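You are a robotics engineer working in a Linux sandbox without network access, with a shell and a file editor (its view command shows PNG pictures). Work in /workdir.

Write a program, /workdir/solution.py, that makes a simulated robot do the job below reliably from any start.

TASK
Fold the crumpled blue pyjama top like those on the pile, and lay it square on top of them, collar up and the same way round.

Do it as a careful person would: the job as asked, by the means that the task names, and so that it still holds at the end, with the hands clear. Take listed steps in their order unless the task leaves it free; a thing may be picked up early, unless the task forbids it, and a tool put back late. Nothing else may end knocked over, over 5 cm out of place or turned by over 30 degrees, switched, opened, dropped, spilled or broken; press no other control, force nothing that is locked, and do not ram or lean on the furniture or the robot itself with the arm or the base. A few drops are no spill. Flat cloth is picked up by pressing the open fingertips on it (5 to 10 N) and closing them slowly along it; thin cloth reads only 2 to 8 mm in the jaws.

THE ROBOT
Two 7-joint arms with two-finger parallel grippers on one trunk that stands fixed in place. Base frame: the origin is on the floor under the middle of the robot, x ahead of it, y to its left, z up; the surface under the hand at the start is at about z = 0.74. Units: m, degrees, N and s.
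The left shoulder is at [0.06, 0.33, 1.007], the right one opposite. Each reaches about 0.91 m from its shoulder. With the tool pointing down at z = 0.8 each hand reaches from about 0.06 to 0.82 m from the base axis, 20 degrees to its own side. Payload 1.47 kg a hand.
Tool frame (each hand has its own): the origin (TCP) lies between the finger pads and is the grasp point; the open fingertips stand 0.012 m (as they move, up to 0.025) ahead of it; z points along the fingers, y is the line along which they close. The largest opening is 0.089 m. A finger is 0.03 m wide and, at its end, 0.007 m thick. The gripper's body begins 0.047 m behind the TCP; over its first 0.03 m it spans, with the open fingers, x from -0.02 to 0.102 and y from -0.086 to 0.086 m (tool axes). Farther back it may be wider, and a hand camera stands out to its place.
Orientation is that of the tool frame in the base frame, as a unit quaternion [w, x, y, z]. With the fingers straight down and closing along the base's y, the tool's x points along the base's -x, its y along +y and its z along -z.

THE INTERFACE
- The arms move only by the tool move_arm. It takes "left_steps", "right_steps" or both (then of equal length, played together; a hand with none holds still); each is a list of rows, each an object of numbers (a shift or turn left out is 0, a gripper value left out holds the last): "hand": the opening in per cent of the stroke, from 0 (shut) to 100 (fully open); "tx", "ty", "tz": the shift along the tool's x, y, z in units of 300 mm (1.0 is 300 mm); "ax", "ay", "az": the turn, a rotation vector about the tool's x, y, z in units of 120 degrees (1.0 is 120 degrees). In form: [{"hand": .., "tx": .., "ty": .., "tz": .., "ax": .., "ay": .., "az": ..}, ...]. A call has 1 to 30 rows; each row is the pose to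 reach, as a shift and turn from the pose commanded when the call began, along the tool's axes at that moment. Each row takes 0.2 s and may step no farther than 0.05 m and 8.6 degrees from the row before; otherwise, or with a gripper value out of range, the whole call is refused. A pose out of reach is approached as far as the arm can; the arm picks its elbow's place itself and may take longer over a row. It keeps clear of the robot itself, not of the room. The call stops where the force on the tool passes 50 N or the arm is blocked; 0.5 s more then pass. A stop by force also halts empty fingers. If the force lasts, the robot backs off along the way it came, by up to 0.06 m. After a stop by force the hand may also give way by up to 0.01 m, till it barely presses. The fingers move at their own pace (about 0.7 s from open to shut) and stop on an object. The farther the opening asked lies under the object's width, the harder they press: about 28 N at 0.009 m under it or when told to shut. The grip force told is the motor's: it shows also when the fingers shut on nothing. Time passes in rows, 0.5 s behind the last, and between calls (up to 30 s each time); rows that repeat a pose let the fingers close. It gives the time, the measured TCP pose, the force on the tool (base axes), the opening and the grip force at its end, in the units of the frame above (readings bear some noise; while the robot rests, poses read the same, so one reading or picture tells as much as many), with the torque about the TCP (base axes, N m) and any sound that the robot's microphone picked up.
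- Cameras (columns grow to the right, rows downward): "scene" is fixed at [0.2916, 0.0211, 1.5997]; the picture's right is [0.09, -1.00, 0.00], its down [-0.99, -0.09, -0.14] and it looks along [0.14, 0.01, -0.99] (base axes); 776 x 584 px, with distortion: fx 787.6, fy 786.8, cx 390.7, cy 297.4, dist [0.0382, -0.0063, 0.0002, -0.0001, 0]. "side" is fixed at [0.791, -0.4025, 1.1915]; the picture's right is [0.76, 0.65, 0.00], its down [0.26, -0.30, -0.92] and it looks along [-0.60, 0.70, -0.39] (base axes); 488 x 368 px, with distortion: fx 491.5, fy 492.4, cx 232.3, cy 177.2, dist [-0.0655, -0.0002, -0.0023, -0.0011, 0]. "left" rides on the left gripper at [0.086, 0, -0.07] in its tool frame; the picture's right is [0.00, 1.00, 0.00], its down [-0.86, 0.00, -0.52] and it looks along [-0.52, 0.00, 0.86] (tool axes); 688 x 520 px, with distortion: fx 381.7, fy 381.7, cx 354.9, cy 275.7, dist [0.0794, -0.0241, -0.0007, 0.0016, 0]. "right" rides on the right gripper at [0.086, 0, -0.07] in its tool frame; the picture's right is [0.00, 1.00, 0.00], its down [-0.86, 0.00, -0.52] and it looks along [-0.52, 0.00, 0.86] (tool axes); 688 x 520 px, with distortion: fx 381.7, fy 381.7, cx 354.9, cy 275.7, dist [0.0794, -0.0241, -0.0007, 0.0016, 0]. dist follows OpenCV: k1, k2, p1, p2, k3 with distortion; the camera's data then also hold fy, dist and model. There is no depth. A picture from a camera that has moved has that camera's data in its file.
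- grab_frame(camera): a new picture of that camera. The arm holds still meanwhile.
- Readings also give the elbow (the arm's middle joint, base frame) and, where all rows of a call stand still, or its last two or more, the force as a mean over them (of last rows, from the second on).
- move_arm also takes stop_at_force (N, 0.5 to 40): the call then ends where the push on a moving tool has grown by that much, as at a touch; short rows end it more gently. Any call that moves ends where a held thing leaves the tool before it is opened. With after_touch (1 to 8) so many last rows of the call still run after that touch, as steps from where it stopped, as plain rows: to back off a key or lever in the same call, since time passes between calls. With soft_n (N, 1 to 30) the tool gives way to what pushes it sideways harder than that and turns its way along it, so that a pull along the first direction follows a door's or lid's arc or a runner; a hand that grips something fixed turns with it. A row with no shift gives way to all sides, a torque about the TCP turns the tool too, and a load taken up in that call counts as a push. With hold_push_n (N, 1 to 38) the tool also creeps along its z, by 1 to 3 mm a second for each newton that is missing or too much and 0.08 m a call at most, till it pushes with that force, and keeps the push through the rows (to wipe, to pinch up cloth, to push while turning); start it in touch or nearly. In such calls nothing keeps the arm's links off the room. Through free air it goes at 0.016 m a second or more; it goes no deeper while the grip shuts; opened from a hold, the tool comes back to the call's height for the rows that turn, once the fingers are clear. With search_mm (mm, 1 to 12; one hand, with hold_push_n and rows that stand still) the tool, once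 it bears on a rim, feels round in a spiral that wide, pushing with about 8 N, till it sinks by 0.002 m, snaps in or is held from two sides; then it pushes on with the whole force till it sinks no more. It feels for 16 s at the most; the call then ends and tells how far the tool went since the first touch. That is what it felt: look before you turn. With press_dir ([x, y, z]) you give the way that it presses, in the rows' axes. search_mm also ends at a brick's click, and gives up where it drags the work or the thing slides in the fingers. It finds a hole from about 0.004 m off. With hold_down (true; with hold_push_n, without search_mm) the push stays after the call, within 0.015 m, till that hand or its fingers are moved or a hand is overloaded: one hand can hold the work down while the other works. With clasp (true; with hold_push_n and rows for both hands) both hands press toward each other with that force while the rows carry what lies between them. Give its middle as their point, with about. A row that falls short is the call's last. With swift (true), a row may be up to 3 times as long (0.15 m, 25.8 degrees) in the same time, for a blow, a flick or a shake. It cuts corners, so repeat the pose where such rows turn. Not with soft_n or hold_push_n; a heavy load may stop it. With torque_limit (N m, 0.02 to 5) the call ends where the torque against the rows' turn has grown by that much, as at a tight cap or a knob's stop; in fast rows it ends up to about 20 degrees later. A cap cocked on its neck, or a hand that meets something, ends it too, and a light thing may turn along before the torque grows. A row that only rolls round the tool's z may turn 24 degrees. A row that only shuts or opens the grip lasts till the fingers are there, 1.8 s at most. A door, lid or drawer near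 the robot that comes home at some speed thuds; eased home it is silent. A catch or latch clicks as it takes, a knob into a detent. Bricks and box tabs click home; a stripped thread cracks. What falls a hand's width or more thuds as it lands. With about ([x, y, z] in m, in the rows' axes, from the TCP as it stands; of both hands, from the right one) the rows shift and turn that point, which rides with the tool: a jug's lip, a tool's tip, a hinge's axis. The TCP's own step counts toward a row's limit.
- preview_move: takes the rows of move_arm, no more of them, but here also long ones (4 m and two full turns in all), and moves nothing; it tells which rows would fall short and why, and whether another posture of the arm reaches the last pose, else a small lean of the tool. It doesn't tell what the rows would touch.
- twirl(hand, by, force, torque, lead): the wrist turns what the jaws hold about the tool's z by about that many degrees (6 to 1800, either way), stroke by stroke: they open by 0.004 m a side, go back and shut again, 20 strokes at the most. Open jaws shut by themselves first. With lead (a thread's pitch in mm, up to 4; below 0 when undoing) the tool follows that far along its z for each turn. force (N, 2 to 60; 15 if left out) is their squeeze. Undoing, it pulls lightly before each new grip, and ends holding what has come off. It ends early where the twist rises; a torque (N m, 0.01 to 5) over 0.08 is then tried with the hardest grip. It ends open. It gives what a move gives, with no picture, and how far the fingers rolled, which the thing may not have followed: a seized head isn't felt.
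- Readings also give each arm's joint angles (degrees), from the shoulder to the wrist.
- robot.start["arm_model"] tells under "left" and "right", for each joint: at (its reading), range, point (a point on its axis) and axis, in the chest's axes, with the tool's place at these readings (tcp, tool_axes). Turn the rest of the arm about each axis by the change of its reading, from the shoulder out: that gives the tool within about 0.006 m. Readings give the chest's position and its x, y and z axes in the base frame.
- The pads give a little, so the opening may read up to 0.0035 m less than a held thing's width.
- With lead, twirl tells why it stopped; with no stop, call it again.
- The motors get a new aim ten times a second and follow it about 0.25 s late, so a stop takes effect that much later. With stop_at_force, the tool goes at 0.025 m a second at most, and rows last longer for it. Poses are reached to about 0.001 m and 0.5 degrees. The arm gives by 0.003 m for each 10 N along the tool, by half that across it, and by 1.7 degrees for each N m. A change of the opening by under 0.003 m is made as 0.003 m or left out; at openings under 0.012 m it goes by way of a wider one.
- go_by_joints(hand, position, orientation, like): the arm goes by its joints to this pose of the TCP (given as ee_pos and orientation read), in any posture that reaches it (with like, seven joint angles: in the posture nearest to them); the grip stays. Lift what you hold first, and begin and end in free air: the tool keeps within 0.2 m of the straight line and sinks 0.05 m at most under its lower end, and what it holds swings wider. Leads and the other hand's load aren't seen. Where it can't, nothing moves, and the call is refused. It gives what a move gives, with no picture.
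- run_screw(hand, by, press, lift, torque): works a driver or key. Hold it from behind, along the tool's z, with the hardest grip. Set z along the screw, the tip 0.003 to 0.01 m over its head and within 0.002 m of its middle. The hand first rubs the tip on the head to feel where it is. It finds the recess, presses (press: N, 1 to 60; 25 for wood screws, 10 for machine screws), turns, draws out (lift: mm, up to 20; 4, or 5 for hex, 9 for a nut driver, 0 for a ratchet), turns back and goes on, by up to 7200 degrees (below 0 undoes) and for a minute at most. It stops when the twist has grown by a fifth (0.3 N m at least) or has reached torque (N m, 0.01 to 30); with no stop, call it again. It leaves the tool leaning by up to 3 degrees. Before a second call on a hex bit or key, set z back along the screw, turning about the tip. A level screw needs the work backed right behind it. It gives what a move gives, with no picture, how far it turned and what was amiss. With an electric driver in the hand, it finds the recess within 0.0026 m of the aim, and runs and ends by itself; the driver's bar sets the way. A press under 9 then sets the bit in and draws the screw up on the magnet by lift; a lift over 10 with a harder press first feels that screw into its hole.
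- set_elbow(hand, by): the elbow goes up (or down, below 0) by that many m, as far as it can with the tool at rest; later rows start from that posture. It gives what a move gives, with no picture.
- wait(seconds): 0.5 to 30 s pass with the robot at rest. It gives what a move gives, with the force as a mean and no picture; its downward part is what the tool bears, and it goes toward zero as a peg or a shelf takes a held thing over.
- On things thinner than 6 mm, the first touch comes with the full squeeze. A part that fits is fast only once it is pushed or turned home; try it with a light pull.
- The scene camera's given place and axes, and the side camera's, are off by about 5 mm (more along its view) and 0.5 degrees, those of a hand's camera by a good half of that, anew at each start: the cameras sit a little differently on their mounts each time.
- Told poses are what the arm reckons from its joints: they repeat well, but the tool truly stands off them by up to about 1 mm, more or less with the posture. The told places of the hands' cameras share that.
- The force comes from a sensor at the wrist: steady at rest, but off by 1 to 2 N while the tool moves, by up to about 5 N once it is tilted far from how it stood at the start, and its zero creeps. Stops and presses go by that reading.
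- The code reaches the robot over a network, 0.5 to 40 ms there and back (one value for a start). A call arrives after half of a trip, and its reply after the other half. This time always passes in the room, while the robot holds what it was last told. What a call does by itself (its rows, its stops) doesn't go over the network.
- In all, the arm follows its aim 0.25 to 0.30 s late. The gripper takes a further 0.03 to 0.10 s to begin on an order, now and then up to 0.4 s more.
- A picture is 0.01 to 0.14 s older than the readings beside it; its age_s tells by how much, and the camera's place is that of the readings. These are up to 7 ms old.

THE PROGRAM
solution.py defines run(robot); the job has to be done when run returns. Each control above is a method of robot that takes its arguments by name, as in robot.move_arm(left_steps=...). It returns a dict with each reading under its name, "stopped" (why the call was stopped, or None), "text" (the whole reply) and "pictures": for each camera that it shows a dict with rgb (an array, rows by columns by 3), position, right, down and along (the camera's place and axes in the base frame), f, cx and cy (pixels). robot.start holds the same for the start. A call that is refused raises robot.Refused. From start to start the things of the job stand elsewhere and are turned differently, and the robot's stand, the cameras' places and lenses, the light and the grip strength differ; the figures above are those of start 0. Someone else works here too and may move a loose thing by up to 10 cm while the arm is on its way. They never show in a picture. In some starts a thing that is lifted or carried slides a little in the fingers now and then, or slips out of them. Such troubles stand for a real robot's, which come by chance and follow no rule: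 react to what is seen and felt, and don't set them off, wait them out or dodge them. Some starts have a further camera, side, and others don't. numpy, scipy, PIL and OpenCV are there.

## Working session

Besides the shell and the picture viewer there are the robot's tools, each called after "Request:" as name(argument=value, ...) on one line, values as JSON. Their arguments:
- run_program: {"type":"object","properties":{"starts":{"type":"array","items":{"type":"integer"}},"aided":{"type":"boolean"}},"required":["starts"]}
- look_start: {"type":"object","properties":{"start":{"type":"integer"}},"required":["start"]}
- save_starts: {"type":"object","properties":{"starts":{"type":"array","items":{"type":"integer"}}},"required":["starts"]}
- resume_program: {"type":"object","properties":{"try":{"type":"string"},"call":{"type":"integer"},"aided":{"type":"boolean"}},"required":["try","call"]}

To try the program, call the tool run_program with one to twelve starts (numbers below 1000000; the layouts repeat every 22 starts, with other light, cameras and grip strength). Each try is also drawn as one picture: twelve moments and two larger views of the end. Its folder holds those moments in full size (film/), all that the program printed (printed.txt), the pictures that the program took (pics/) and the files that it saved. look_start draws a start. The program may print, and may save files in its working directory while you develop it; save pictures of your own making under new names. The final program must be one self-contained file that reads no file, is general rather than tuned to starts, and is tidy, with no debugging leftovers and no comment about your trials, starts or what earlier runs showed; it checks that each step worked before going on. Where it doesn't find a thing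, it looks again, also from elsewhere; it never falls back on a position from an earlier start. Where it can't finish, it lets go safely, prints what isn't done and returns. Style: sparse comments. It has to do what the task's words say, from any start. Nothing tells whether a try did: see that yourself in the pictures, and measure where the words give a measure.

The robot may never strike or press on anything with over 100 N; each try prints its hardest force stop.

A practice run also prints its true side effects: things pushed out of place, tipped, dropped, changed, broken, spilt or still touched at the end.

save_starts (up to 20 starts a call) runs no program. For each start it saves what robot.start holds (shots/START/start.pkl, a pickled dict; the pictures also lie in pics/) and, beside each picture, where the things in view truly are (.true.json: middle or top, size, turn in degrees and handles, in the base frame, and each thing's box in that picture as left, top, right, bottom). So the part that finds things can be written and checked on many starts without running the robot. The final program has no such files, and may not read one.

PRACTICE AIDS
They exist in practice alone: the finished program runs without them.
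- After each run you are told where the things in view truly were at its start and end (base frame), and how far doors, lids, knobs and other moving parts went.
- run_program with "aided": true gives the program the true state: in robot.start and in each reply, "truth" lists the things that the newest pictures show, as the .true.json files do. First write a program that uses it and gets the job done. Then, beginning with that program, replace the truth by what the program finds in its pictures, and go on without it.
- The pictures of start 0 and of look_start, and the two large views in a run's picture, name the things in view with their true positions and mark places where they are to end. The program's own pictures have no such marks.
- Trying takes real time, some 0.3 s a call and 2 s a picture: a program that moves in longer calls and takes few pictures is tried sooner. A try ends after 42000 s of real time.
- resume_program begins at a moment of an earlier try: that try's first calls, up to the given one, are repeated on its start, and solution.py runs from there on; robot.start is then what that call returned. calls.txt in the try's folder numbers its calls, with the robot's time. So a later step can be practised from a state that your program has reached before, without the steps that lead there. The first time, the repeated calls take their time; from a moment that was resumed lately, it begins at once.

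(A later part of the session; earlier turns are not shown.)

Request:
run_program(starts=[4,2,15,20,21,16], aided=true)

```text
start 4: the program ran to its end; ended at 650 s after 386 calls; force stops 0; side effects: none; picture: runs/015_start4/film.png
truly, at the start (base frame, m): blue pyjama top middle [0.522, 0.078, 0.766], its own corners (two of the hem, then the upper outer ends) [[0.539, 0.07, 0.741], [0.51, 0.13, 0.741], [0.492, 0.168, 0.745], [0.581, -0.001, 0.741]], the middle of its top edge [0.532, 0.193, 0.741], 24% lying open; folded green pyjama top middle [0.551, -0.315, 0.771], turned -89.0 degrees; folded yellow pyjama top middle [0.55, -0.323, 0.75], turned -91.0 degrees
truly, at the end (base frame, m): blue pyjama top middle [0.575, 0.134, 0.754], its own corners (two of the hem, then the upper outer ends) [[0.547, 0.243, 0.755], [0.526, 0.213, 0.746], [0.566, 0.108, 0.754], [0.571, 0.155, 0.76]], the middle of its top edge [0.56, 0.237, 0.742], 27% lying open; folded green pyjama top middle [0.551, -0.315, 0.771], turned -89.0 degrees; folded yellow pyjama top middle [0.55, -0.323, 0.75], turned -91.0 degrees
The top is not folded and stacked: time

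start 2: the program ran to its end; ended at 274 s after 168 calls; force stops 0; side effects: none; picture: runs/015_start2/film.png
truly, at the start (base frame, m): blue pyjama top middle [0.524, -0.083, 0.766], its own corners (two of the hem, then the upper outer ends) [[0.542, -0.086, 0.741], [0.499, -0.035, 0.741], [0.472, -0.003, 0.745], [0.601, -0.144, 0.741]], the middle of its top edge [0.504, 0.03, 0.741], 24% lying open; folded green pyjama top middle [0.501, -0.365, 0.771], turned -89.0 degrees; folded yellow pyjama top middle [0.5, -0.373, 0.75], turned -91.0 degrees
truly, at the end (base frame, m): blue pyjama top middle [0.483, -0.369, 0.799], its own corners (two of the hem, then the upper outer ends) [[0.601, -0.278, 0.793], [0.572, -0.383, 0.789], [0.523, -0.37, 0.797], [0.493, -0.364, 0.796]], the middle of its top edge [0.591, -0.37, 0.783], 27% lying open; folded green pyjama top middle [0.501, -0.365, 0.771], turned -89.0 degrees; folded yellow pyjama top middle [0.5, -0.373, 0.75], turned -91.0 degrees

start 15: the program ran to its end; ended at 675 s after 380 calls; force stops 0; side effects: none; picture: runs/015_start15/film.png
truly, at the start (base frame, m): blue pyjama top middle [0.585, -0.021, 0.766], its own corners (two of the hem, then the upper outer ends) [[0.604, -0.025, 0.741], [0.563, 0.027, 0.741], [0.537, 0.06, 0.745], [0.66, -0.086, 0.741]], the middle of its top edge [0.571, 0.093, 0.741], 24% lying open; folded green pyjama top middle [0.551, -0.415, 0.771], turned -89.0 degrees; folded yellow pyjama top middle [0.55, -0.423, 0.75], turned -91.0 degrees
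truly, at the end (base frame, m): blue pyjama top middle [0.504, 0.0, 0.743], its own corners (two of the hem, then the upper outer ends) [[0.722, 0.144, 0.757], [0.728, -0.157, 0.742], [0.39, -0.214, 0.75], [0.4, 0.224, 0.741]], the middle of its top edge [0.331, 0.0, 0.713], 92% lying open
The top is not folded and stacked: time

start 20: the program ran to its end; ended at 704 s after 419 calls; force stops 0; side effects: none; picture: runs/015_start20/film.png
truly, at the start (base frame, m): blue pyjama top middle [0.449, -0.112, 0.766], its own corners (two of the hem, then the upper outer ends) [[0.466, -0.12, 0.741], [0.434, -0.061, 0.741], [0.414, -0.024, 0.745], [0.512, -0.189, 0.741]], the middle of its top edge [0.453, 0.002, 0.741], 24% lying open; folded green pyjama top middle [0.451, -0.515, 0.771], turned -89.0 degrees; folded yellow pyjama top middle [0.45, -0.523, 0.75], turned -91.0 degrees
truly, at the end (base frame, m): blue pyjama top middle [0.508, 0.011, 0.744], its own corners (two of the hem, then the upper outer ends) [[0.368, 0.219, 0.77], [0.595, 0.084, 0.757], [0.757, -0.072, 0.746], [0.287, -0.105, 0.741]], the middle of its top edge [0.523, -0.175, 0.742], 86% lying open
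The top is not folded and stacked: time

start 21: the program ran to its end; ended at 652 s after 362 calls; force stops 0; side effects: pj pile was pushed out of place; picture: runs/015_start21/film.png
truly, at the start (base frame, m): blue pyjama top middle [0.579, -0.225, 0.766], its own corners (two of the hem, then the upper outer ends) [[0.595, -0.235, 0.741], [0.574, -0.172, 0.741], [0.56, -0.132, 0.745], [0.628, -0.311, 0.741]], the middle of its top edge [0.602, -0.113, 0.741], 24% lying open; folded green pyjama top middle [0.551, -0.615, 0.771], turned -89.0 degrees; folded yellow pyjama top middle [0.55, -0.623, 0.75], turned -91.0 degrees
truly, at the end (base frame, m): blue pyjama top middle [0.709, -0.028, 0.755], its own corners (two of the hem, then the upper outer ends) [[0.737, -0.178, 0.765], [0.747, -0.26, 0.741], [0.757, -0.12, 0.783], [0.722, 0.061, 0.769]], the middle of its top edge [0.706, 0.125, 0.77], 35% lying open
The top is not folded and stacked: time

start 16: the program ran to its end; ended at 657 s after 402 calls; force stops 0; side effects: none; picture: runs/015_start16/film.png
truly, at the start (base frame, m): blue pyjama top middle [0.576, 0.02, 0.766], its own corners (two of the hem, then the upper outer ends) [[0.594, 0.015, 0.741], [0.555, 0.069, 0.741], [0.529, 0.102, 0.745], [0.649, -0.047, 0.741]], the middle of its top edge [0.563, 0.134, 0.741], 24% lying open; folded green pyjama top middle [0.601, -0.365, 0.771], turned -89.0 degrees; folded yellow pyjama top middle [0.6, -0.374, 0.75], turned -91.0 degrees
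truly, at the end (base frame, m): blue pyjama top middle [0.63, 0.121, 0.754], its own corners (two of the hem, then the upper outer ends) [[0.674, 0.238, 0.742], [0.612, 0.228, 0.747], [0.648, 0.136, 0.764], [0.666, 0.146, 0.753]], the middle of its top edge [0.649, 0.22, 0.742], 28% lying open; folded green pyjama top middle [0.601, -0.365, 0.771], turned -89.0 degrees; folded yellow pyjama top middle [0.6, -0.374, 0.75], turned -91.0 degrees
The top is not folded and stacked: time
```

```bash
cd /workdir; cat > dev/lg.sh <<'E'
#!/bin/bash
grep -v '^   #\|PICS\|FOUND\|truth\|^FIT\|   hold\|out of reach: row\|SURVEY' /workdir/runs/$1/log.txt | cut -c1-${2:-230}
E
chmod +x dev/lg.sh; for k in 2 4 16; do echo "=== $k"; dev/lg.sh 015_start$k; done
```

```text
=== 2
BOX centre [0.493, -0.368] axis 1.8 w 0.176 l 0.207 fill 0.96 spill 0.003
ACT cost 0.0 strip R(0.610,-0.149 52 0,0) -> R(0.353,0.176 52 19,-23)  on 130 keys 4 r139
ACT cost 19.1 ends L(0.342,0.184 39 0,0) R(0.595,-0.114 56 0,0) -> L(0.644,0.226 9 -23,-5) R(0.724,-0.227 26 -6,-1)  on 10 keys 4 r587
       ['left hand out of reach, approached as far as the arm can: row 1']
ACT cost 36.6 hem1+hem-1 L(0.415,0.098 -83 0,0) R(0.446,-0.169 97 0,0) -> L(0.677,0.123 -88 -11,-6) R(0.680,-0.129 92 -11,6)  on -0 keys 4 r1108
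       ['right hand out of reach, approached as far as the arm can: row 1']
READY foldable True rough 1.1 corners [0.009, 0.033, -0.001, 0.033] neck 0.005 hem 0.001
FLAT at call 78
ACT cost 2.5 fold L(0.406,0.185 0 0,0) R(0.661,0.144 15 14,4) -> L(0.407,0.008 0 5,-5) R(0.666,0.048 15 9,5)  on -90 keys 6 r1496
       ['right hand out of reach, approached as far as the arm can: row 1']
ACT cost 2.4  L(0.696,-0.140 -12 20,-4) R(0.387,-0.198 3 0,0) -> L(0.695,-0.044 -12 18,0) R(0.378,-0.043 3 1,1)  on 93 keys 6 r1803
       ['right hand out of reach, approached as far as the arm can: row 1']
BOX centre [0.511, -0.008] axis -177.0 w 0.171 l 0.424 fill 0.98 spill 0.013
STRIP at call 109
ACT cost 2.7  L(0.707,0.060 78 -2,-10) R(0.713,-0.058 -72 -3,10) -> L(0.343,0.046 78 10,-7) R(0.350,-0.081 -72 6,12)  on -177 keys 6 r2083
SET DOWN <run_path>.Trouble: the cloth is not in the fingers
BOX centre [0.504, -0.009] axis -177.1 w 0.174 l 0.410 fill 0.99 spill 0.012
ACT cost 2.6  L(0.693,0.060 78 -4,-20) R(0.699,-0.064 93 -1,20) -> L(0.348,0.047 78 -2,-21) R(0.347,-0.082 93 -1,20)  on -177 keys 6 r2305
BOX centre [0.4, -0.012] axis -179.5 w 0.186 l 0.196 fill 0.97 spill 0.004
BUNDLE at call 138
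BOX centre [0.494, -0.369] axis 2.1 w 0.176 l 0.207 fill 0.97 spill 0.004
   shape fault 1.07
ACT cost 2.4  L(0.491,0.060 -89 -24,-20) R(0.492,-0.082 -89 -24,15) -> L(0.404,-0.301 -88 30,-19) R(0.409,-0.443 -88 27,18) top L(0.630,-0.297 -88 32,-26) R(0.635,-0.430 -88 -1,18) wrench 13 on -178 keys 5 r2678
BOX centre [0.489, -0.368] axis 4.6 w 0.184 l 0.220 fill 0.93 spill 0.007
   shape fault 0.6
   place fault 0.89 off [-0.005, 0.001] 2.5 out [0.009, 0.011] in [0.008, 0.006] motif [-0.006, 0.003]
DONE
END 273.2 {'name': 'blue pyjama top', 'centre': [0.483, -0.369, 0.799], 'corners': [[0.576, -0.457, 0.785], [0.597, -0.268, 0.79], [0.402, -0.286, 0.804], [0.396, -0.459, 0.791]], 'top_z': 0.825, 'own_corners': [[0.601, -0.278, 0.
=== 4
BOX centre [0.547, -0.318] axis 1.4 w 0.175 l 0.213 fill 0.97 spill 0.004
ACT cost 0.2 strip L(0.594,-0.011 26 0,0) -> L(0.434,-0.179 26 15,26)  on -120 keys 4 r143
       ['left hand out of reach, approached as far as the arm can: row 1']
ACT cost 21.8 ends L(0.577,0.189 -30 0,-0) R(0.417,-0.183 -32 0,0) -> L(0.734,0.250 -6 -6,-1) R(0.734,-0.210 -8 -5,2)  on -0 keys 4 r577
ACT cost 0.1 strip L(0.543,-0.000 -80 0,0) -> L(0.434,-0.179 -80 8,13)  on -120 keys 4 r1074
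ACT cost 21.7 ends L(0.615,0.233 -8 0,-0) R(0.437,-0.181 -10 0,0) -> L(0.734,0.250 15 -6,-1) R(0.734,-0.210 13 -5,2)  on -0 keys 4 r1399
       ['left hand out of reach, approached as far as the arm can: row 1']
ACT cost 74.1 cuff1+cuff-1 L(0.712,0.236 -30 0,-0) R(0.492,-0.135 -25 0,0) -> L(0.412,0.241 0 9,1) R(0.410,-0.160 6 13,-3)  on 180 keys 4 r1761
ACT cost 42.1 hem1+hem-1 L(0.705,0.183 -74 0,-0) R(0.716,-0.100 91 -0,0) -> L(0.381,0.235 -77 9,0) R(0.376,-0.031 88 19,-1)  on 180 keys 4 r2232
READY foldable True rough 0.0 corners [0.005, 0.024, 0.007, 0.013] neck 0.005 hem 0.0
FLAT at call 133
ACT cost 2.3 fold L(0.641,0.323 3 0,0) R(0.384,0.250 3 20,1) -> L(0.650,0.121 3 0,0) R(0.389,0.153 3 20,1)  on -87 keys 6 r2687
ACT cost 0.4  L(0.379,-0.035 -2 0,0) R(0.671,-0.083 -2 0,0) -> L(0.382,0.066 -2 -4,-27) R(0.676,0.098 -2 6,9)  on 88 keys 6 r2952
       ['left hand out of reach, approached as far as the arm can: row 1']
BOX centre [0.561, 0.112] axis 2.9 w 0.192 l 0.421 fill 0.96 spill 0.009
STRIP at call 163
ACT cost 2.1  L(0.360,0.180 93 1,-15) R(0.367,0.034 93 -1,15) -> L(0.722,0.198 93 -8,-17) R(0.730,0.052 93 8,17)  on 3 keys 6 r3210
       ['left hand out of reach, approached as far as the arm can: row 1']
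       ['right hand out of reach, approached as far as the arm can: row 1']
       ['right hand out of reach, approached as far as the arm can: row 16 (row 16: joint 1 at its end (1 is at the shoulder); short by 0.024 m and 0.0 degrees)']
       ['right hand out of reach, approached as far as the arm can: row 3 (row 3: joint 1 at its end (1 is at the shoulder); short by 0.017 m and 1.0 degrees)']
BOX centre [0.676, 0.113] axis -0.9 w 0.201 l 0.232 fill 0.86 spill 0.005
BUNDLE at call 181
BOX centre [0.547, -0.318] axis 1.3 w 0.175 l 0.214 fill 0.96 spill 0.003
   shape fault 1.1
ACT cost 13.7  L(0.567,0.193 89 12,-20) R(0.564,0.036 89 24,5) -> L(0.568,-0.059 0 -20,-6) R(0.410,-0.059 0 4,15) top L(0.562,0.226 0 -23,-13) R(0.416,0.226 0 6,13) wrench 5 on -90 keys 5 r3497
BOX centre [0.488, 0.036] axis 93.9 w 0.229 l 0.240 fill 0.86 spill 0.012
   shape fault 2.19
SET DOWN <run_path>.Trouble: the top does not lie neatly on the pile
ACT cost 0.2 strip L(0.408,0.130 11 0,0) -> L(0.434,-0.179 11 15,26)  on -120 keys 4 r3910
SET DOWN <run_path>.Trouble: the cloth is not in the fingers
ACT cost 25.2 ends L(0.405,0.126 26 0,0) R(0.572,-0.074 45 0,0) -> L(0.779,0.230 -14 4,-1) R(0.779,-0.190 5 6,1)  on -0 keys 4 r4046
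ACT cost 0.0 strip L(0.487,-0.107 -83 0,0) -> L(0.434,-0.179 -83 8,13)  on -120 keys 4 r4392
ACT cost 21.8 ends L(0.706,0.143 -49 0,-0) R(0.438,-0.184 -17 0,0) -> L(0.734,0.250 -10 -6,-1) R(0.734,-0.210 22 -5,2)  on -0 keys 4 r4732
ACT cost 38.2 hem1+cuff1 L(0.649,0.237 32 0,0) R(0.546,-0.049 63 0,0) -> L(0.804,0.178 47 12,-2) R(0.781,-0.115 78 10,3)  on 3 keys 4 r5115
ACT cost 22.3 ends L(0.791,0.184 -43 7,-7) R(0.552,-0.145 -42 0,0) -> L(0.734,0.250 -7 -6,-2) R(0.734,-0.210 -6 -5,2)  on -0 keys 4 r5595
ACT cost 37.4 hem-1+cuff-1 L(0.452,-0.088 -34 0,0) R(0.745,-0.224 -18 0,0) -> L(0.777,0.185 -105 5,-2) R(0.747,-0.125 -89 2,2)  on 3 keys 4 r6064
READY foldable True rough 1.8 corners [0.009, 0.002, 0.03, 0.0] neck 0.002 hem 0.016
FLAT at call 330
ACT cost 0.9 fold L(0.372,0.070 -79 0,0) R(0.479,-0.148 -64 0,0) -> L(0.589,0.113 -79 -32,-8) R(0.572,-0.124 -64 -32,-6)  on 11 keys 6 r6535
       ['left hand out of reach, approached as far as the arm can: row 1']
ACT cost 1.5  L(0.795,0.173 -67 8,-18) R(0.759,-0.141 83 1,10) -> L(0.582,0.139 -67 13,-16) R(0.663,-0.149 83 19,12)  on -172 keys 6 r6792
BOX centre [0.598, 0.037] axis 100.3 w 0.176 l 0.423 fill 0.97 spill 0.013
STRIP at call 359
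ACT cost 9.3  L(0.566,-0.171 -5 30,-2) R(0.685,-0.149 -35 -12,9) -> L(0.517,0.122 -5 31,18) R(0.645,0.136 -35 -6,24)  on 100 keys 7 r7087
SET DOWN <run_path>.Trouble: the arms are in each other's way
BOX centre [0.597, 0.036] axis 100.6 w 0.174 l 0.422 fill 0.97 spill 0.012
ACT cost 9.8  L(0.566,-0.171 -49 16,-19) R(0.683,-0.149 -4 -10,1) -> L(0.512,0.173 -49 22,14) R(0.621,0.201 -4 -13,44)  on 101 keys 6 r7107
BOX centre [0.575, 0.149] axis 99.5 w 0.188 l 0.215 fill 0.92 spill 0.002
BUNDLE at call 379
BOX centre [0.547, -0.319] axis 1.6 w 0.175 l 0.214 fill 0.96 spill 0.003
   shape fault 0.59
ACT cost 3.9  L(0.663,0.061 10 -10,-2) R(0.521,0.037 -5 7,23) -> L(0.448,-0.250 89 33,-13) R(0.452,-0.393 77 17,15) top L(0.693,-0.251 89 43,-20) R(0.697,-0.378 77 1,15) wrench 10 on -178 keys 5 r7530
SET DOWN <run_path>.GiveUp: time
END 649.6 {'name': 'blue pyjama top', 'centre': [0.575, 0.134, 0.754], 'corners': [[0.683, 0.067, 0.75], [0.658, 0.241, 0.751], [0.484, 0.224, 0.77], [0.504, 0.037, 0.77]], 'top_z': 0.789, 'own_corners': [[0.547, 0.243, 0.755], [0
=== 16
BOX centre [0.599, -0.363] axis 1.9 w 0.175 l 0.208 fill 0.96 spill 0.004
ACT cost 0.3 strip L(0.662,-0.048 30 4,3) -> L(0.518,-0.216 30 9,5)  on -110 keys 4 r123
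ACT cost 27.2 ends L(0.594,0.160 -11 0,-0) R(0.497,-0.223 -34 0,0) -> L(0.737,0.230 3 -5,-2) R(0.737,-0.230 -20 -5,2)  on -0 keys 4 r584
ACT cost 0.1 strip L(0.538,-0.024 -78 0,0) -> L(0.518,-0.216 -78 5,1)  on -110 keys 4 r1117
ACT cost 27.2 ends L(0.645,0.208 5 0,0) R(0.530,-0.214 -5 0,0) -> L(0.737,0.230 21 -5,-2) R(0.737,-0.230 10 -5,2)  on -0 keys 4 r1462
ACT cost 50.5 hem-1+cuff-1 L(0.529,-0.129 -27 4,-2) R(0.710,-0.224 32 0,0) -> L(0.830,0.170 -115 17,-9) R(0.705,-0.089 -56 -5,4)  on -17 keys 4 r1825
ACT cost 86.9 cuff1+cuff-1 L(0.829,0.162 -45 18,-18) R(0.419,0.210 58 8,13) -> L(0.751,0.211 51 3,16) R(0.741,-0.177 153 -3,8)  on -0 keys 4 r2276
ACT cost 58.6 hem1+hem-1 L(0.435,0.151 -72 0,0) R(0.460,-0.120 93 0,0) -> L(0.838,0.136 -99 21,-11) R(0.741,-0.100 66 3,5)  on -20 keys 4 r2715
       ['left hand out of reach, approached as far as the arm can: row 1']
       ['right hand out of reach, approached as far as the arm can: row 1']
READY foldable True rough 1.5 corners [0.001, 0.039, 0.019, 0.005] neck 0.008 hem 0.011
FLAT at call 147
ACT cost 0.4 fold L(0.447,-0.081 -20 5,-2) R(0.726,-0.114 -20 0,0) -> L(0.519,0.118 -20 -9,-39) R(0.759,-0.023 -20 9,12)  on 70 keys 6 r3148
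       ['left hand out of reach, approached as far as the arm can: row 10 (row 10: the arm would meet the other arm; short by 0.042 m and 3.0 degrees)']
       ['left hand out of reach, approached as far as the arm can: row 1']
       ['right hand out of reach, approached as far as the arm can: row 1']
       ['right hand out of reach, approached as far as the arm can: row 8 (row 8: joint 1 at its end (1 is at the shoulder); short by 0.006 m and 0.0 degrees)']
       ['right hand out of reach, approached as far as the arm can: row 5 (row 5: joint 1 at its end (1 is at the shoulder); short by 0.019 m and 1.0 degrees)']
ACT cost 0.0  L(0.634,0.288 -23 0,-0) -> L(0.557,0.109 -23 16,37)  on -113 keys 6 r3352
       ['left hand out of reach, approached as far as the arm can: row 1']
ACT cost 1.4  L(0.836,0.099 -23 23,-10) -> L(0.798,0.010 -23 38,16)  on -113 keys 6 r3539
       ['left hand out of reach, approached as far as the arm can: row 1']
       ['left hand out of reach, approached as far as the arm can: row 4 (row 4: joint 1 at its end (1 is at the shoulder); short by 0.018 m and 4.0 degrees)']
       ['left hand out of reach, approached as far as the arm can: row 3 (row 3: joint 1 at its end (1 is at the shoulder); short by 0.017 m and 0.0 degrees)']
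BOX centre [0.627, 0.074] axis 158.4 w 0.200 l 0.433 fill 0.95 spill 0.002
STRIP at call 195
ACT cost 11.0  L(0.842,0.063 -37 24,-18) R(0.787,-0.076 53 12,16) -> L(0.499,0.192 -37 -3,-13) R(0.442,0.066 53 4,21)  on 158 keys 6 r3708
BOX centre [0.506, 0.124] axis 156.7 w 0.198 l 0.188 fill 0.90 spill 0.015
BUNDLE at call 211
BOX centre [0.599, -0.363] axis 1.6 w 0.174 l 0.207 fill 0.96 spill 0.004
   shape fault 1.48
ACT cost 3.9  L(0.617,0.160 67 -28,-4) R(0.556,0.018 67 -16,23) -> L(0.513,-0.288 91 30,-14) R(0.518,-0.442 92 23,16) top L(0.702,-0.288 91 53,-26) R(0.706,-0.433 92 3,15) wrench 17 on -178 keys 5 r4061
BOX centre [0.596, -0.358] axis 12.1 w 0.216 l 0.222 fill 0.86 spill 0.020
   shape fault 1.66
   place fault 3.08 off [-0.003, 0.005] 10.5 out [0.011, 0.037] in [0.023, 0.01] motif [-0.022, 0.023]
   shape fault 1.66
SET DOWN <run_path>.Trouble: the folded top is out of reach
ACT cost 0.4 strip R(0.685,-0.294 96 -0,0) -> R(0.419,0.176 96 19,-23)  on 130 keys 4 r4573
ACT cost 27.2 ends L(0.432,0.206 10 0,0) R(0.678,-0.145 58 0,0) -> L(0.737,0.230 -25 -5,-2) R(0.737,-0.230 23 -5,2)  on -0 keys 4 r4967
ACT cost 0.2 strip L(0.681,0.181 38 0,0) -> L(0.518,-0.216 38 5,1)  on -110 keys 4 r5315
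ACT cost 27.2 ends L(0.620,0.150 -17 0,-0) R(0.521,-0.213 -30 0,0) -> L(0.737,0.230 -2 -5,-2) R(0.737,-0.230 -14 -5,2)  on -0 keys 4 r5634
ACT cost 40.4 hem1+cuff1 L(0.509,0.144 61 0,0) R(0.562,-0.172 92 0,0) -> L(0.835,0.183 27 18,-5) R(0.705,-0.099 58 -5,4)  on -17 keys 4 r5974
       ['right hand out of reach, approached as far as the arm can: row 1']
ACT cost 41.1 hem-1+cuff-1 L(0.420,0.219 63 0,0) R(0.463,-0.089 94 0,0) -> L(0.799,0.212 34 9,-2) R(0.692,-0.069 65 -5,5)  on -17 keys 4 r6334
       ['right hand out of reach, approached as far as the arm can: row 1']
READY foldable True rough 10.9 corners [0.002, 0.061, 0.009, -0.002] neck 0.004 hem 0.001
FLAT at call 347
ACT cost 0.7 fold L(0.420,0.263 -84 0,0) R(0.447,-0.026 81 0,0) -> L(0.642,0.231 -84 -23,4) R(0.543,-0.042 81 -35,6)  on -9 keys 6 r6694
       ['left hand out of reach, approached as far as the arm can: row 1']
       ['right hand out of reach, approached as far as the arm can: row 1']
ACT cost 1.6  L(0.806,0.230 47 14,15) R(0.720,-0.089 77 0,0) -> L(0.710,0.259 47 25,12) R(0.626,-0.068 77 28,-7)  on 167 keys 6 r6966
       ['left hand out of reach, approached as far as the arm can: row 1']
BOX centre [0.623, 0.126] axis 78.8 w 0.177 l 0.427 fill 0.98 spill 0.023
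STRIP at call 379
ACT cost 5.1  L(0.526,-0.060 4 25,2) R(0.646,-0.083 -11 -15,3) -> L(0.570,0.183 4 10,-42) R(0.695,0.166 -11 4,39)  on 79 keys 7 r7222
       ['left hand out of reach, approached as far as the arm can: row 1']
BOX centre [0.635, 0.134] axis 79.2 w 0.203 l 0.209 fill 0.89 spill 0.006
BUNDLE at call 395
BOX centre [0.599, -0.364] axis 1.9 w 0.174 l 0.206 fill 0.97 spill 0.004
   shape fault 1.03
ACT cost 7.4  L(0.695,0.022 -11 0,0) R(0.538,0.052 -41 14,16) -> L(0.503,-0.283 91 31,1) R(0.508,-0.442 62 22,15) top L(0.702,-0.278 91 62,-18) R(0.706,-0.413 62 4,13) wrench 19 on -175 keys 5 r7660
SET DOWN <run_path>.GiveUp: time
END 656.8 {'name': 'blue pyjama top', 'centre': [0.63, 0.121, 0.754], 'corners': [[0.706, 0.217, 0.746], [0.546, 0.224, 0.75], [0.528, 0.037, 0.761], [0.706, 0.026, 0.751]], 'top_z': 0.782, 'own_corners': [[0.674, 0.238, 0.742], [
```

View /workdir/runs/015_start2/film.png

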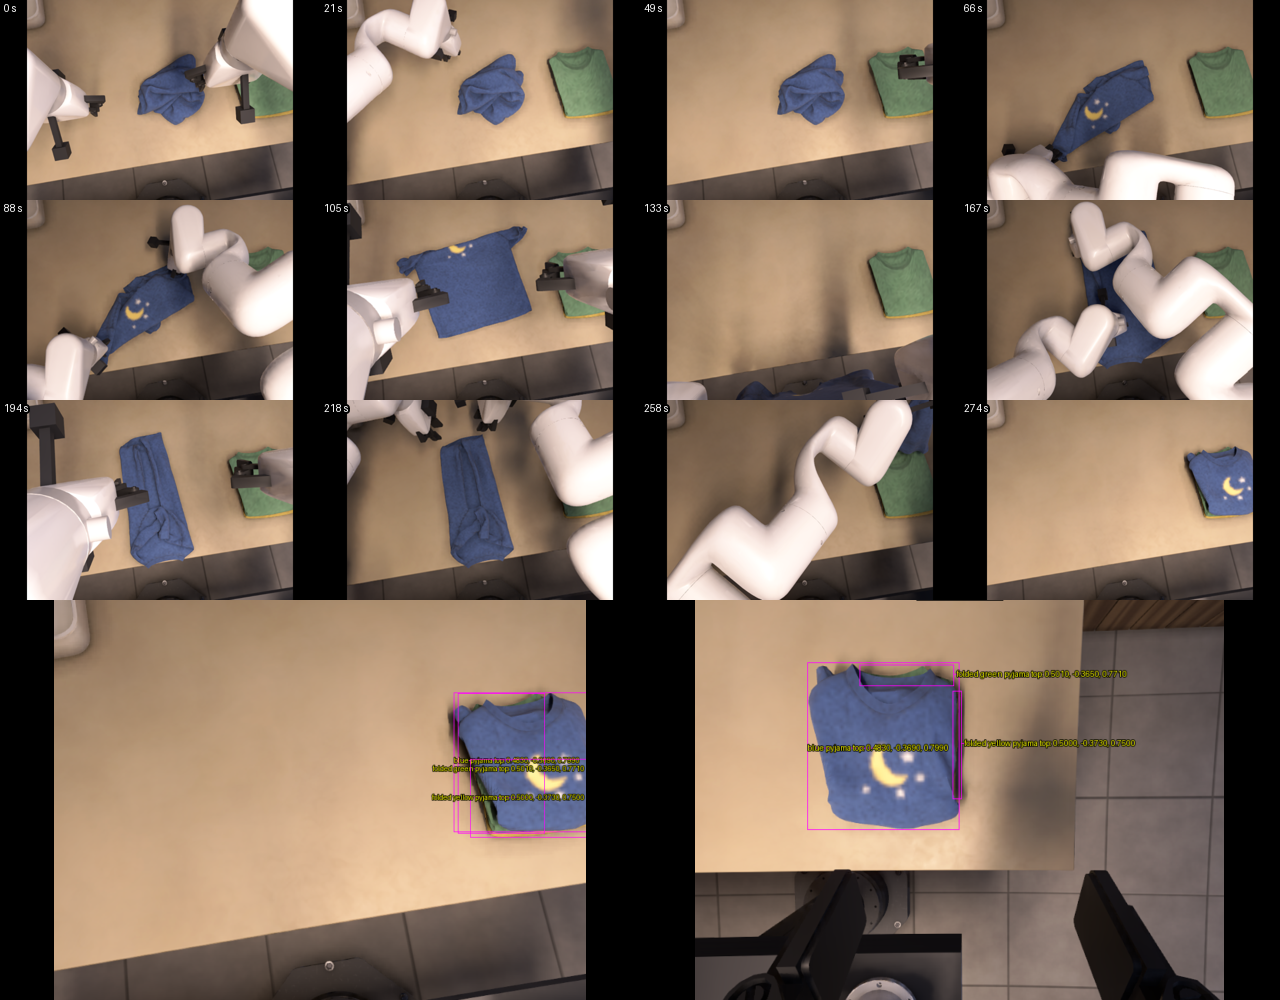

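```bash
cd /workdir; for k in 15 20 21; do echo "=== $k"; dev/lg.sh 015_start$k 215 | grep -v "row 1'"; done
```

```text
=== 15
BOX centre [0.549, -0.417] axis 1.7 w 0.174 l 0.214 fill 0.96 spill 0.004
ACT cost 0.1 strip R(0.676,-0.088 50 0,0) -> R(0.403,0.196 50 19,-23)  on 130 keys 4 r144
ACT cost 22.2 ends L(0.392,0.190 32 0,0) R(0.652,-0.082 62 0,0) -> L(0.694,0.246 -1 -13,-3) R(0.774,-0.207 29 4,1)  on 10 keys 4 r568
ACT cost 46.3 hem1+hem-1 L(0.497,0.056 -67 0,0) R(0.595,-0.191 113 0,0) -> L(0.789,0.179 -108 8,-6) R(0.708,-0.057 72 -2,11)  on -20 keys 4 r1177
READY foldable True rough 0.0 corners [0.01, 0.023, 0.009, 0.025] neck 0.006 hem 0.007
FLAT at call 84
ACT cost 0.3 fold L(0.427,-0.031 -20 0,0) R(0.704,-0.074 -20 0,0) -> L(0.487,0.138 -20 -13,-38) R(0.736,0.017 -20 11,5)  on 70 keys 6 r1640
       ['left hand out of reach, approached as far as the arm can: row 10 (row 10: the arm would meet the other arm; short by 0.041 m and 3.0 degrees)']
ACT cost 0.0  L(0.581,0.338 -23 0,-0) -> L(0.505,0.157 -23 16,37)  on -113 keys 6 r1894
ACT cost 0.0  L(0.769,0.185 -23 5,-2) -> L(0.731,0.096 -23 20,35)  on -113 keys 6 r2145
BOX centre [0.583, 0.119] axis 159.0 w 0.188 l 0.415 fill 0.96 spill 0.005
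STRIP at call 131
ACT cost 4.9  L(0.788,0.110 24 14,6) R(0.741,-0.012 -96 2,20) -> L(0.481,0.240 24 12,1) R(0.420,0.107 -94 30,2)  on 159 keys 6 r2360
BOX centre [0.49, 0.155] axis 158.5 w 0.195 l 0.208 fill 0.94 spill 0.002
BUNDLE at call 150
BOX centre [0.55, -0.416] axis 1.2 w 0.175 l 0.214 fill 0.96 spill 0.003
   shape fault 0.85
ACT cost 2.9  L(0.609,0.190 68 -32,-14) R(0.553,0.049 68 -20,13) -> L(0.455,-0.338 86 31,-22) R(0.458,-0.490 91 23,10) top L(0.653,-0.329 86 46,-31) R(0.656,-0.471 91 -1,8) wrench 13 on -176 keys 5 r2773
BOX centre [0.553, -0.413] axis 2.4 w 0.209 l 0.227 fill 0.92 spill 0.008
   shape fault 1.26
   place fault 2.01 off [0.004, 0.003] 1.2 out [0.003, 0.024] in [0.006, -0.008] motif [-0.004, 0.004]
   shape fault 1.26
SET DOWN <run_path>.Trouble: the folded top is out of reach
ACT cost 0.3 strip R(0.463,-0.485 -34 0,0) -> R(0.403,0.196 -34 19,-23)  on 130 keys 4 r3353
ACT cost 25.4 ends L(0.402,0.180 49 0,0) R(0.631,0.060 79 0,0) -> L(0.781,0.210 -13 5,-2) R(0.781,-0.210 17 5,2)  on -0 keys 4 r3701
ACT cost 0.2 strip L(0.600,0.195 24 0,0) -> L(0.436,-0.199 24 13,20)  on -120 keys 4 r4340
ACT cost 22.2 ends L(0.631,0.165 -47 0,-0) R(0.427,-0.203 -33 0,0) -> L(0.694,0.246 -8 -13,-3) R(0.774,-0.207 6 4,1)  on 10 keys 4 r4755
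ACT cost 33.4 hem-1+cuff-1 L(0.532,0.173 51 0,0) R(0.538,-0.119 82 0,0) -> L(0.797,0.187 44 10,-2) R(0.766,-0.093 74 9,3)  on 3 keys 4 r5180
READY foldable True rough 10.1 corners [0.036, 0.005, 0.037, 0.002] neck 0.009 hem 0.019
FLAT at call 268
ACT cost 0.7 fold L(0.382,0.088 -75 0,0) R(0.507,-0.133 90 0,0) -> L(0.603,0.147 -75 -31,-10) R(0.601,-0.113 90 -24,-6)  on 15 keys 6 r5621
ACT cost 2.1  L(0.815,0.172 -64 11,-22) R(0.763,-0.117 71 3,9) -> L(0.600,0.125 -64 12,-21) R(0.668,-0.127 71 20,11)  on -169 keys 6 r5877
BOX centre [0.621, 0.051] axis 104.9 w 0.186 l 0.417 fill 0.96 spill 0.012
STRIP at call 298
SET DOWN <run_path>.Trouble: the sides are not folded to the width of the pile
ACT cost 22.1 ends L(0.539,0.223 21 0,0) R(0.697,-0.131 45 0,0) -> L(0.694,0.246 7 -13,-3) R(0.774,-0.207 31 4,1)  on 10 keys 4 r6136
ACT cost 0.0 strip L(0.577,-0.118 -64 0,0) -> L(0.436,-0.199 -64 13,20)  on -120 keys 4 r6543
ACT cost 22.4 ends L(0.737,0.112 -73 1,-5) R(0.440,-0.186 -41 0,0) -> L(0.694,0.246 -18 -13,-5) R(0.774,-0.207 14 4,1)  on 10 keys 4 r6901
ACT cost 71.2 cuff1+cuff-1 L(0.701,0.221 -22 0,-0) R(0.496,-0.138 -21 0,0) -> L(0.414,0.201 8 11,2) R(0.412,-0.200 8 11,-2)  on 180 keys 4 r7296
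READY foldable True rough 0.0 corners [0.005, 0.01, 0.001, 0.022] neck 0.0 hem 0.001
FLAT at call 378
ACT cost 2.9 fold L(0.420,0.207 -2 0,-0) R(0.705,0.132 13 19,5) -> L(0.414,0.001 -2 5,-6) R(0.706,0.036 13 14,5)  on -92 keys 6 r7790
SET DOWN <run_path>.GiveUp: time
END 667.3 {'name': 'blue pyjama top', 'centre': [0.504, 0.0, 0.743], 'corners': [[0.728, -0.157, 0.742], [0.723, 0.147, 0.746], [0.384, 0.22, 0.754], [0.393, -0.223, 0.741]], 'top_z': 0.764, 'own_corners': [[0.722, 
=== 20
BOX centre [0.451, -0.515] axis 2.1 w 0.174 l 0.214 fill 0.96 spill 0.004
ACT cost 0.0 strip R(0.528,-0.193 47 0,0) -> R(0.458,0.227 47 3,-7)  on 100 keys 4 r150
ACT cost 16.0 ends L(0.445,0.240 26 0,0) R(0.548,-0.157 5 0,0) -> L(0.613,0.234 31 -28,-10) R(0.770,-0.199 10 4,-1)  on 20 keys 4 r558
ACT cost 0.3 strip L(0.616,0.214 4 20,2) -> L(0.577,0.216 4 7,-34)  on 70 keys 4 r991
ACT cost 16.0 ends L(0.573,0.214 -21 0,-0) R(0.416,-0.181 -33 0,0) -> L(0.613,0.234 21 -28,-10) R(0.770,-0.199 8 4,-1)  on 20 keys 4 r1372
ACT cost 60.1 cuff1+cuff-1 L(0.616,0.219 5 0,0) R(0.505,-0.171 -27 0,0) -> L(0.605,0.086 41 -27,-11) R(0.745,-0.299 9 -3,-3)  on 20 keys 4 r1801
ACT cost 34.0 hem1+hem-1 L(0.389,-0.025 -76 0,0) R(0.465,-0.298 104 0,0) -> L(0.418,0.204 -120 7,-7) R(0.293,-0.030 60 26,-15)  on 150 keys 4 r2264
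ACT cost 41.8 hem1+cuff1 L(0.292,-0.043 -34 0,0) R(0.546,-0.210 9 0,0) -> L(0.776,0.061 -105 13,-3) R(0.707,-0.218 -61 -10,4)  on -13 keys 4 r2707
READY foldable True rough 18.0 corners [-0.001, -0.004, 0.015, 0.072] neck -0.002 hem -0.005
ACT cost 23.9 hem1+cuff1 L(0.544,0.164 -101 0,-0) R(0.366,-0.096 64 0,0) -> L(0.366,0.223 -82 9,0) R(0.287,-0.071 84 23,-5)  on 173 keys 4 r3154
READY foldable True rough 0.0 corners [0.01, 0.01, 0.006, -0.002] neck -0.0 hem -0.001
FLAT at call 172
ACT cost 0.6 fold L(0.368,0.231 -91 0,-0) R(0.291,-0.088 89 0,0) -> L(0.465,0.230 -91 -40,1) R(0.497,-0.091 89 -40,1)  on -1 keys 6 r3517
ACT cost 0.8  L(0.636,0.220 -72 0,-0) R(0.723,-0.060 93 -0,5) -> L(0.540,0.211 -72 16,2) R(0.501,-0.070 93 16,4)  on -177 keys 6 r3744
BOX centre [0.507, 0.038] axis -91.2 w 0.176 l 0.435 fill 0.96 spill 0.011
STRIP at call 200
ACT cost 3.7  L(0.558,0.241 -1 -20,0) R(0.447,0.243 -1 25,-1) -> L(0.551,-0.140 -1 -24,-22) R(0.439,-0.138 -1 24,-15)  on -91 keys 6 r3995
SET DOWN <run_path>.Trouble: the arms are in each other's way
BOX centre [0.505, 0.038] axis -91.1 w 0.175 l 0.432 fill 0.96 spill 0.011
ACT cost 4.1  L(0.557,0.240 -1 -20,0) R(0.447,0.242 14 24,6) -> L(0.550,-0.139 -1 -23,-20) R(0.445,-0.130 14 28,-16)  on -91 keys 6 r4007
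BOX centre [0.503, -0.076] axis -90.3 w 0.185 l 0.208 fill 0.96 spill 0.005
BUNDLE at call 220
BOX centre [0.451, -0.516] axis 2.0 w 0.174 l 0.214 fill 0.96 spill 0.004
   shape fault 0.82
ACT cost 7.2  L(0.433,0.023 30 27,3) R(0.574,0.022 30 1,-12) -> L(0.354,-0.408 -58 29,-26) R(0.359,-0.549 -58 24,2) top L(0.562,-0.407 -58 41,-41) R(0.567,-0.537 -58 -0,1) wrench 18 on -178 keys 5 r4322
BOX centre [0.432, -0.472] axis -0.7 w 0.173 l 0.221 fill 0.95 spill 0.005
   shape fault 0.42
ACT cost 0.1  R(0.431,-0.547 -1 0,0) -> R(0.453,-0.576 2 -1,20)  on -88 keys 2 r4793
BOX centre [0.446, -0.506] axis 3.1 w 0.194 l 0.219 fill 0.94 spill 0.008
   shape fault 0.67
   place fault 1.76 off [-0.005, 0.009] 1.1 out [0.005, 0.021] in [0.01, 0.005] motif [-0.0, 0.008]
   shape fault 0.67
ACT cost 0.1  R(0.451,-0.591 3 0,0) -> R(0.453,-0.576 2 -1,20)  on -88 keys 2 r5009
BOX centre [0.448, -0.507] axis 5.0 w 0.195 l 0.219 fill 0.94 spill 0.011
   shape fault 0.93
   place fault 1.79 off [-0.003, 0.009] 2.9 out [0.006, 0.021] in [0.011, 0.008] motif [-0.002, 0.002]
   shape fault 0.93
ACT cost 0.1  R(0.455,-0.592 5 0,0) -> R(0.453,-0.576 2 -1,20)  on -88 keys 2 r5259
BOX centre [0.445, -0.507] axis 4.2 w 0.195 l 0.219 fill 0.94 spill 0.010
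   shape fault 0.83
   place fault 1.65 off [-0.006, 0.009] 2.2 out [0.008, 0.02] in [0.013, 0.007] motif [-0.002, -0.001]
   shape fault 0.83
ACT cost 0.1  R(0.451,-0.592 4 0,0) -> R(0.453,-0.576 2 -1,20)  on -88 keys 2 r5490
BOX centre [0.447, -0.506] axis 3.7 w 0.195 l 0.219 fill 0.95 spill 0.009
   shape fault 0.73
   place fault 1.67 off [-0.003, 0.01] 1.6 out [0.005, 0.02] in [0.01, 0.007] motif [0.0, -0.005]
   shape fault 0.73
ACT cost 0.1  R(0.453,-0.591 4 0,0) -> R(0.453,-0.576 2 -1,20)  on -88 keys 2 r5724
BOX centre [0.448, -0.507] axis 4.2 w 0.195 l 0.219 fill 0.95 spill 0.012
   shape fault 0.99
   place fault 1.66 off [-0.003, 0.009] 2.1 out [0.004, 0.02] in [0.009, 0.006] motif [0.001, -0.007]
   shape fault 0.99
ACT cost 0.1  R(0.454,-0.592 4 0,0) -> R(0.453,-0.576 2 -1,20)  on -88 keys 2 r6003
BOX centre [0.449, -0.509] axis 4.6 w 0.202 l 0.220 fill 0.93 spill 0.013
   shape fault 1.09
   place fault 1.82 off [-0.002, 0.007] 2.5 out [0.004, 0.022] in [0.01, 0.002] motif [-0.002, -0.007]
SET DOWN <run_path>.Trouble: the top does not lie neatly on the pile
ACT cost 0.2 strip R(0.360,-0.586 -31 0,0) -> R(0.458,0.227 -31 3,-7)  on 100 keys 4 r6306
ACT cost 0.1 strip R(0.425,-0.009 15 0,0) -> R(0.458,0.227 15 3,-7)  on 100 keys 4 r6650
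ACT cost 15.9 ends L(0.458,0.222 1 0,0) R(0.587,-0.207 31 0,0) -> L(0.613,0.234 4 -28,-10) R(0.770,-0.199 34 4,-1)  on 20 keys 4 r7047
ACT cost 59.8 hem1+cuff1 L(0.619,0.234 -13 0,-0) R(0.398,0.032 67 0,0) -> L(0.386,0.200 19 9,0) R(0.306,-0.088 99 22,-6)  on 173 keys 4 r7466
ACT cost 47.3 cuff1+cuff-1 L(0.740,-0.062 -65 8,-18) R(0.306,-0.087 87 0,0) -> L(0.440,0.313 1 9,4) R(0.299,-0.073 153 28,-10)  on 160 keys 4 r7866
SET DOWN <run_path>.GiveUp: time
END 703.7 {'name': 'blue pyjama top', 'centre': [0.508, 0.011, 0.744], 'corners': [[0.76, -0.055, 0.746], [0.371, 0.231, 0.75], [0.28, -0.096, 0.749], [0.575, -0.186, 0.742]], 'top_z': 0.77, 'own_corners': [[0.368, 
=== 21
BOX centre [0.547, -0.614] axis 1.8 w 0.174 l 0.213 fill 0.96 spill 0.004
ACT cost 0.0 strip R(0.640,-0.319 33 0,0) -> R(0.472,0.216 33 8,-11)  on 110 keys 4 r151
ACT cost 22.2 ends L(0.466,0.222 27 0,0) R(0.611,-0.117 22 0,0) -> L(0.679,0.186 14 -15,-3) R(0.759,-0.267 9 -0,-0)  on 10 keys 4 r591
ACT cost 0.1 strip R(0.548,-0.071 70 0,0) -> R(0.472,0.216 70 8,-11)  on 110 keys 4 r1130
ACT cost 22.2 ends L(0.477,0.218 27 0,0) R(0.689,-0.179 48 0,0) -> L(0.679,0.186 9 -15,-3) R(0.759,-0.267 30 -0,-0)  on 10 keys 4 r1444
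ACT cost 71.5 hem1+cuff1 L(0.676,0.193 1 0,0) R(0.461,0.046 39 0,0) -> L(0.723,0.140 72 -4,-1) R(0.806,-0.149 110 13,3)  on 7 keys 4 r1847
ACT cost 38.8 hem-1+cuff-1 L(0.746,0.120 -70 2,-5) R(0.806,-0.124 51 13,16) -> L(0.402,0.066 -87 13,-2) R(0.381,-0.228 33 7,10)  on -177 keys 4 r2279
ACT cost 79.9 hem1+cuff1 L(0.394,0.018 -78 0,0) R(0.385,-0.215 -58 0,0) -> L(0.395,0.055 -73 18,3) R(0.411,-0.256 -53 10,-1)  on -177 keys 4 r2760
ACT cost 46.0 hem1+cuff1 L(0.372,0.048 -88 0,0) R(0.379,-0.209 -50 0,0) -> L(0.396,0.051 -93 18,3) R(0.376,-0.245 -56 9,-1)  on -177 keys 4 r3224
ACT cost 50.0 hem1+cuff1 L(0.397,-0.020 -76 1,-5) R(0.373,-0.204 -55 -3,4) -> L(0.409,0.078 -74 13,-2) R(0.382,-0.241 -52 8,3)  on -177 keys 4 r3604
ACT cost 86.0 cuff1+cuff-1 L(0.408,-0.205 -55 11,-16) R(0.797,-0.090 65 11,23) -> L(0.385,0.028 -149 14,-2) R(0.470,-0.346 -29 11,-14)  on -170 keys 4 r4045
READY foldable True rough 0.6 corners [-0.001, 0.033, 0.003, -0.002] neck 0.003 hem -0.0
FLAT at call 203
ACT cost 0.4 fold L(0.696,0.058 8 0,0) R(0.426,0.063 8 10,1) -> L(0.711,-0.038 8 6,-8) R(0.451,-0.111 8 -1,38)  on -82 keys 6 r4473
ACT cost 0.0  R(0.469,-0.352 12 0,0) -> R(0.422,-0.129 12 8,-39)  on 102 keys 6 r4777
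ACT cost 0.0  R(0.704,-0.229 12 0,0) -> R(0.684,-0.134 12 8,-39)  on 102 keys 6 r4976
BOX centre [0.54, -0.115] axis -170.2 w 0.180 l 0.409 fill 0.94 spill 0.008
STRIP at call 246
ACT cost 2.7  L(0.718,-0.021 -80 3,-20) R(0.739,-0.145 -80 -3,20) -> L(0.385,-0.079 -80 6,-16) R(0.406,-0.203 -80 6,27)  on -170 keys 6 r5194
BOX centre [0.443, -0.132] axis -172.7 w 0.184 l 0.206 fill 0.95 spill 0.005
BUNDLE at call 263
BOX centre [0.547, -0.614] axis 1.7 w 0.174 l 0.212 fill 0.97 spill 0.003
   shape fault 0.87
ACT cost 2.2  L(0.531,-0.050 -83 -21,-23) R(0.549,-0.189 -83 -26,12) -> L(0.446,-0.297 -88 25,-19) R(0.450,-0.437 -88 18,17) top L(0.652,-0.295 -88 36,-25) R(0.655,-0.426 -88 -0,17) wrench 13 on -178 keys 5 r5527
BOX centre [0.54, -0.358] axis 3.2 w 0.181 l 0.235 fill 0.97 spill 0.005
   shape fault 0.54
ACT cost 0.1  R(0.545,-0.437 3 -0,6) -> R(0.549,-0.675 2 -1,20)  on -88 keys 2 r5960
SET DOWN <run_path>.Trouble: the pile has been moved
ACT cost 0.3 strip R(0.469,-0.625 -56 0,0) -> R(0.472,0.216 -56 8,-11)  on 110 keys 4 r6292
ACT cost 0.4 strip R(0.644,0.118 74 3,10) -> R(0.472,0.216 74 14,-14)  on 110 keys 4 r6752
ACT cost 22.1 ends L(0.489,0.216 13 0,0) R(0.604,-0.151 -3 0,0) -> L(0.679,0.186 5 -15,-3) R(0.759,-0.267 -10 -0,-0)  on 10 keys 4 r7154
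ACT cost 0.6 strip R(0.786,-0.150 69 5,14) -> R(0.472,0.216 69 16,-15)  on 110 keys 4 r7710
SET DOWN <run_path>.GiveUp: time
END 652.0 {'name': 'blue pyjama top', 'centre': [0.709, -0.028, 0.755], 'corners': [[0.79, -0.239, 0.751], [0.71, 0.171, 0.751], [0.654, 0.178, 0.769], [0.732, -0.252, 0.752]], 'top_z': 0.783, 'own_corners': [[0.737
```

```bash
cd /workdir; cat dev/maps.py dev/show.py dev/sheet.py; ls runs/015_start4 runs/015_start4/pics | head -80 | tr '\n' ' '; grep -h "PICS" runs/015_start4/log.txt | tr '\n' ';'
```

```text
import sys, glob, cv2, numpy as np
d = sys.argv[1]
pat = sys.argv[2] if len(sys.argv) > 2 else 'act'
cols = int(sys.argv[3]) if len(sys.argv) > 3 else 4
fs = sorted(glob.glob(d + '/m*_act.png'))
last = sorted(glob.glob(d + '/m*_blue.png'))[-1]
if not fs or last > fs[-1]: fs.append(last)
if pat != 'act': fs = sorted(glob.glob(d + f'/m*_{pat}.png'))
ims = []
for f in fs:
    im = cv2.imread(f)[30:430, 20:440].copy()
    cv2.putText(im, f.split('/')[-1][:3], (3, 16), 0, 0.55, (255, 255, 255), 2)
    ims.append(im)
while len(ims) % cols: ims.append(ims[0] * 0)
cv2.imwrite('view/a.png' if len(sys.argv) < 5 else sys.argv[4], np.vstack([np.hstack(ims[i:i + cols]) for i in range(0, len(ims), cols)]))
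import sys,glob
sys.path.insert(0,'/workdir/dev')
from tools import *
# show.py run cams cols width [from to]
run,cams,cols,w=sys.argv[1],sys.argv[2].split(','),int(sys.argv[3]),int(sys.argv[4])
fs=[f for r in run.split(',') for f in sorted(glob.glob(f'/workdir/runs/{r}/pics/*.png')) if f[:-4].split('_')[-1] in cams]
if len(sys.argv)>5:
    fs=[f for f in fs if int(sys.argv[5])<=int(os.path.basename(f)[:3])<=int(sys.argv[6])]
sheet([cv2.imread(f) for f in fs],cols,w,'/workdir/view/a.png',[f.split('/')[-3][4:]+' '+f.split('/')[-1][:-4] for f in fs])
print(len(fs))
import cv2,numpy as np
def sheet(ims,cols,w,path,labels=None):
    out=[]
    h=max(int(im.shape[0]*w/im.shape[1]) for im in ims)
    for i,im in enumerate(ims):
        r=cv2.resize(im,(w,int(im.shape[0]*w/im.shape[1])),interpolation=cv2.INTER_AREA)
        if r.ndim==2: r=cv2.cvtColor(r,cv2.COLOR_GRAY2BGR)
        t=np.zeros((h,w,3),np.uint8);t[:r.shape[0]]=r
        if labels: cv2.putText(t,str(labels[i]),(4,16),0,0.55,(0,255,255),2)
        out.append(t)
    while len(out)%cols: out.append(np.zeros_like(out[0]))
    cv2.imwrite(path,np.vstack([np.hstack(out[i:i+cols]) for i in range(0,len(out),cols)]))
runs/015_start4: calls.txt film film.png log.txt m01.npz m01_blue.png m02.npz m02_pile.png m03.npz m03_pile.png m04_clear.png m05.npz m05_blue.png m06_act.png m07.npz m07_blue.png m08_act.png m09.npz m09_blue.png m10_act.png m11.npz m11_blue.png m12_act.png m13.npz m13_blue.png m14_act.png m15.npz m15_blue.png m16_act.png m17.npz m17_blue.png m18_act.png m19.npz m19_blue.png m20_act.png m21.npz m21_blue.png m22_act.png m23.npz m23_blue.png m24.npz m24_pile.png m25_act.png m26.npz m26_blue.png m27.npz m27_blue.png m28_act.png m29.npz m29_blue.png m30_act.png m31.npz m31_blue.png m32_act.png m33.npz m33_blue.png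 m34_act.png m35.npz m35_blue.png m36_act.png m37.npz m37_blue.png m38_act.png m39.npz m39_blue.png m40_act.png m41.npz m41_blue.png m42_act.png m43.npz m43_blue.png m44_act.png m45.npz m45_blue.png m46_act.png m47.npz m47_blue.png m48_act.png m49.npz PICS before release 39;PICS hang 54;PICS before release 57;PICS before release 73;PICS hang 90;PICS before release 93;PICS hang 107;PICS before release 110;PICS hang 126;PICS before release 129;PICS flat 135;PICS before release 144;PICS before release 159;PICS strip 165;PICS before release 176;PICS bundle 183;PICS held 197;PICS before release 200;PICS placed 209;PICS hang 232;PICS before release 235;PICS before release 251;PICS hang 267;PICS before release 270;PICS hang 286;PICS before release 289;PICS hang 305;PICS before release 308;PICS hang 323;PICS before release 326;PICS flat 332;PICS before release 342;PICS before release 355;PICS strip 361;PICS before release 374;PICS bundle 381;
```

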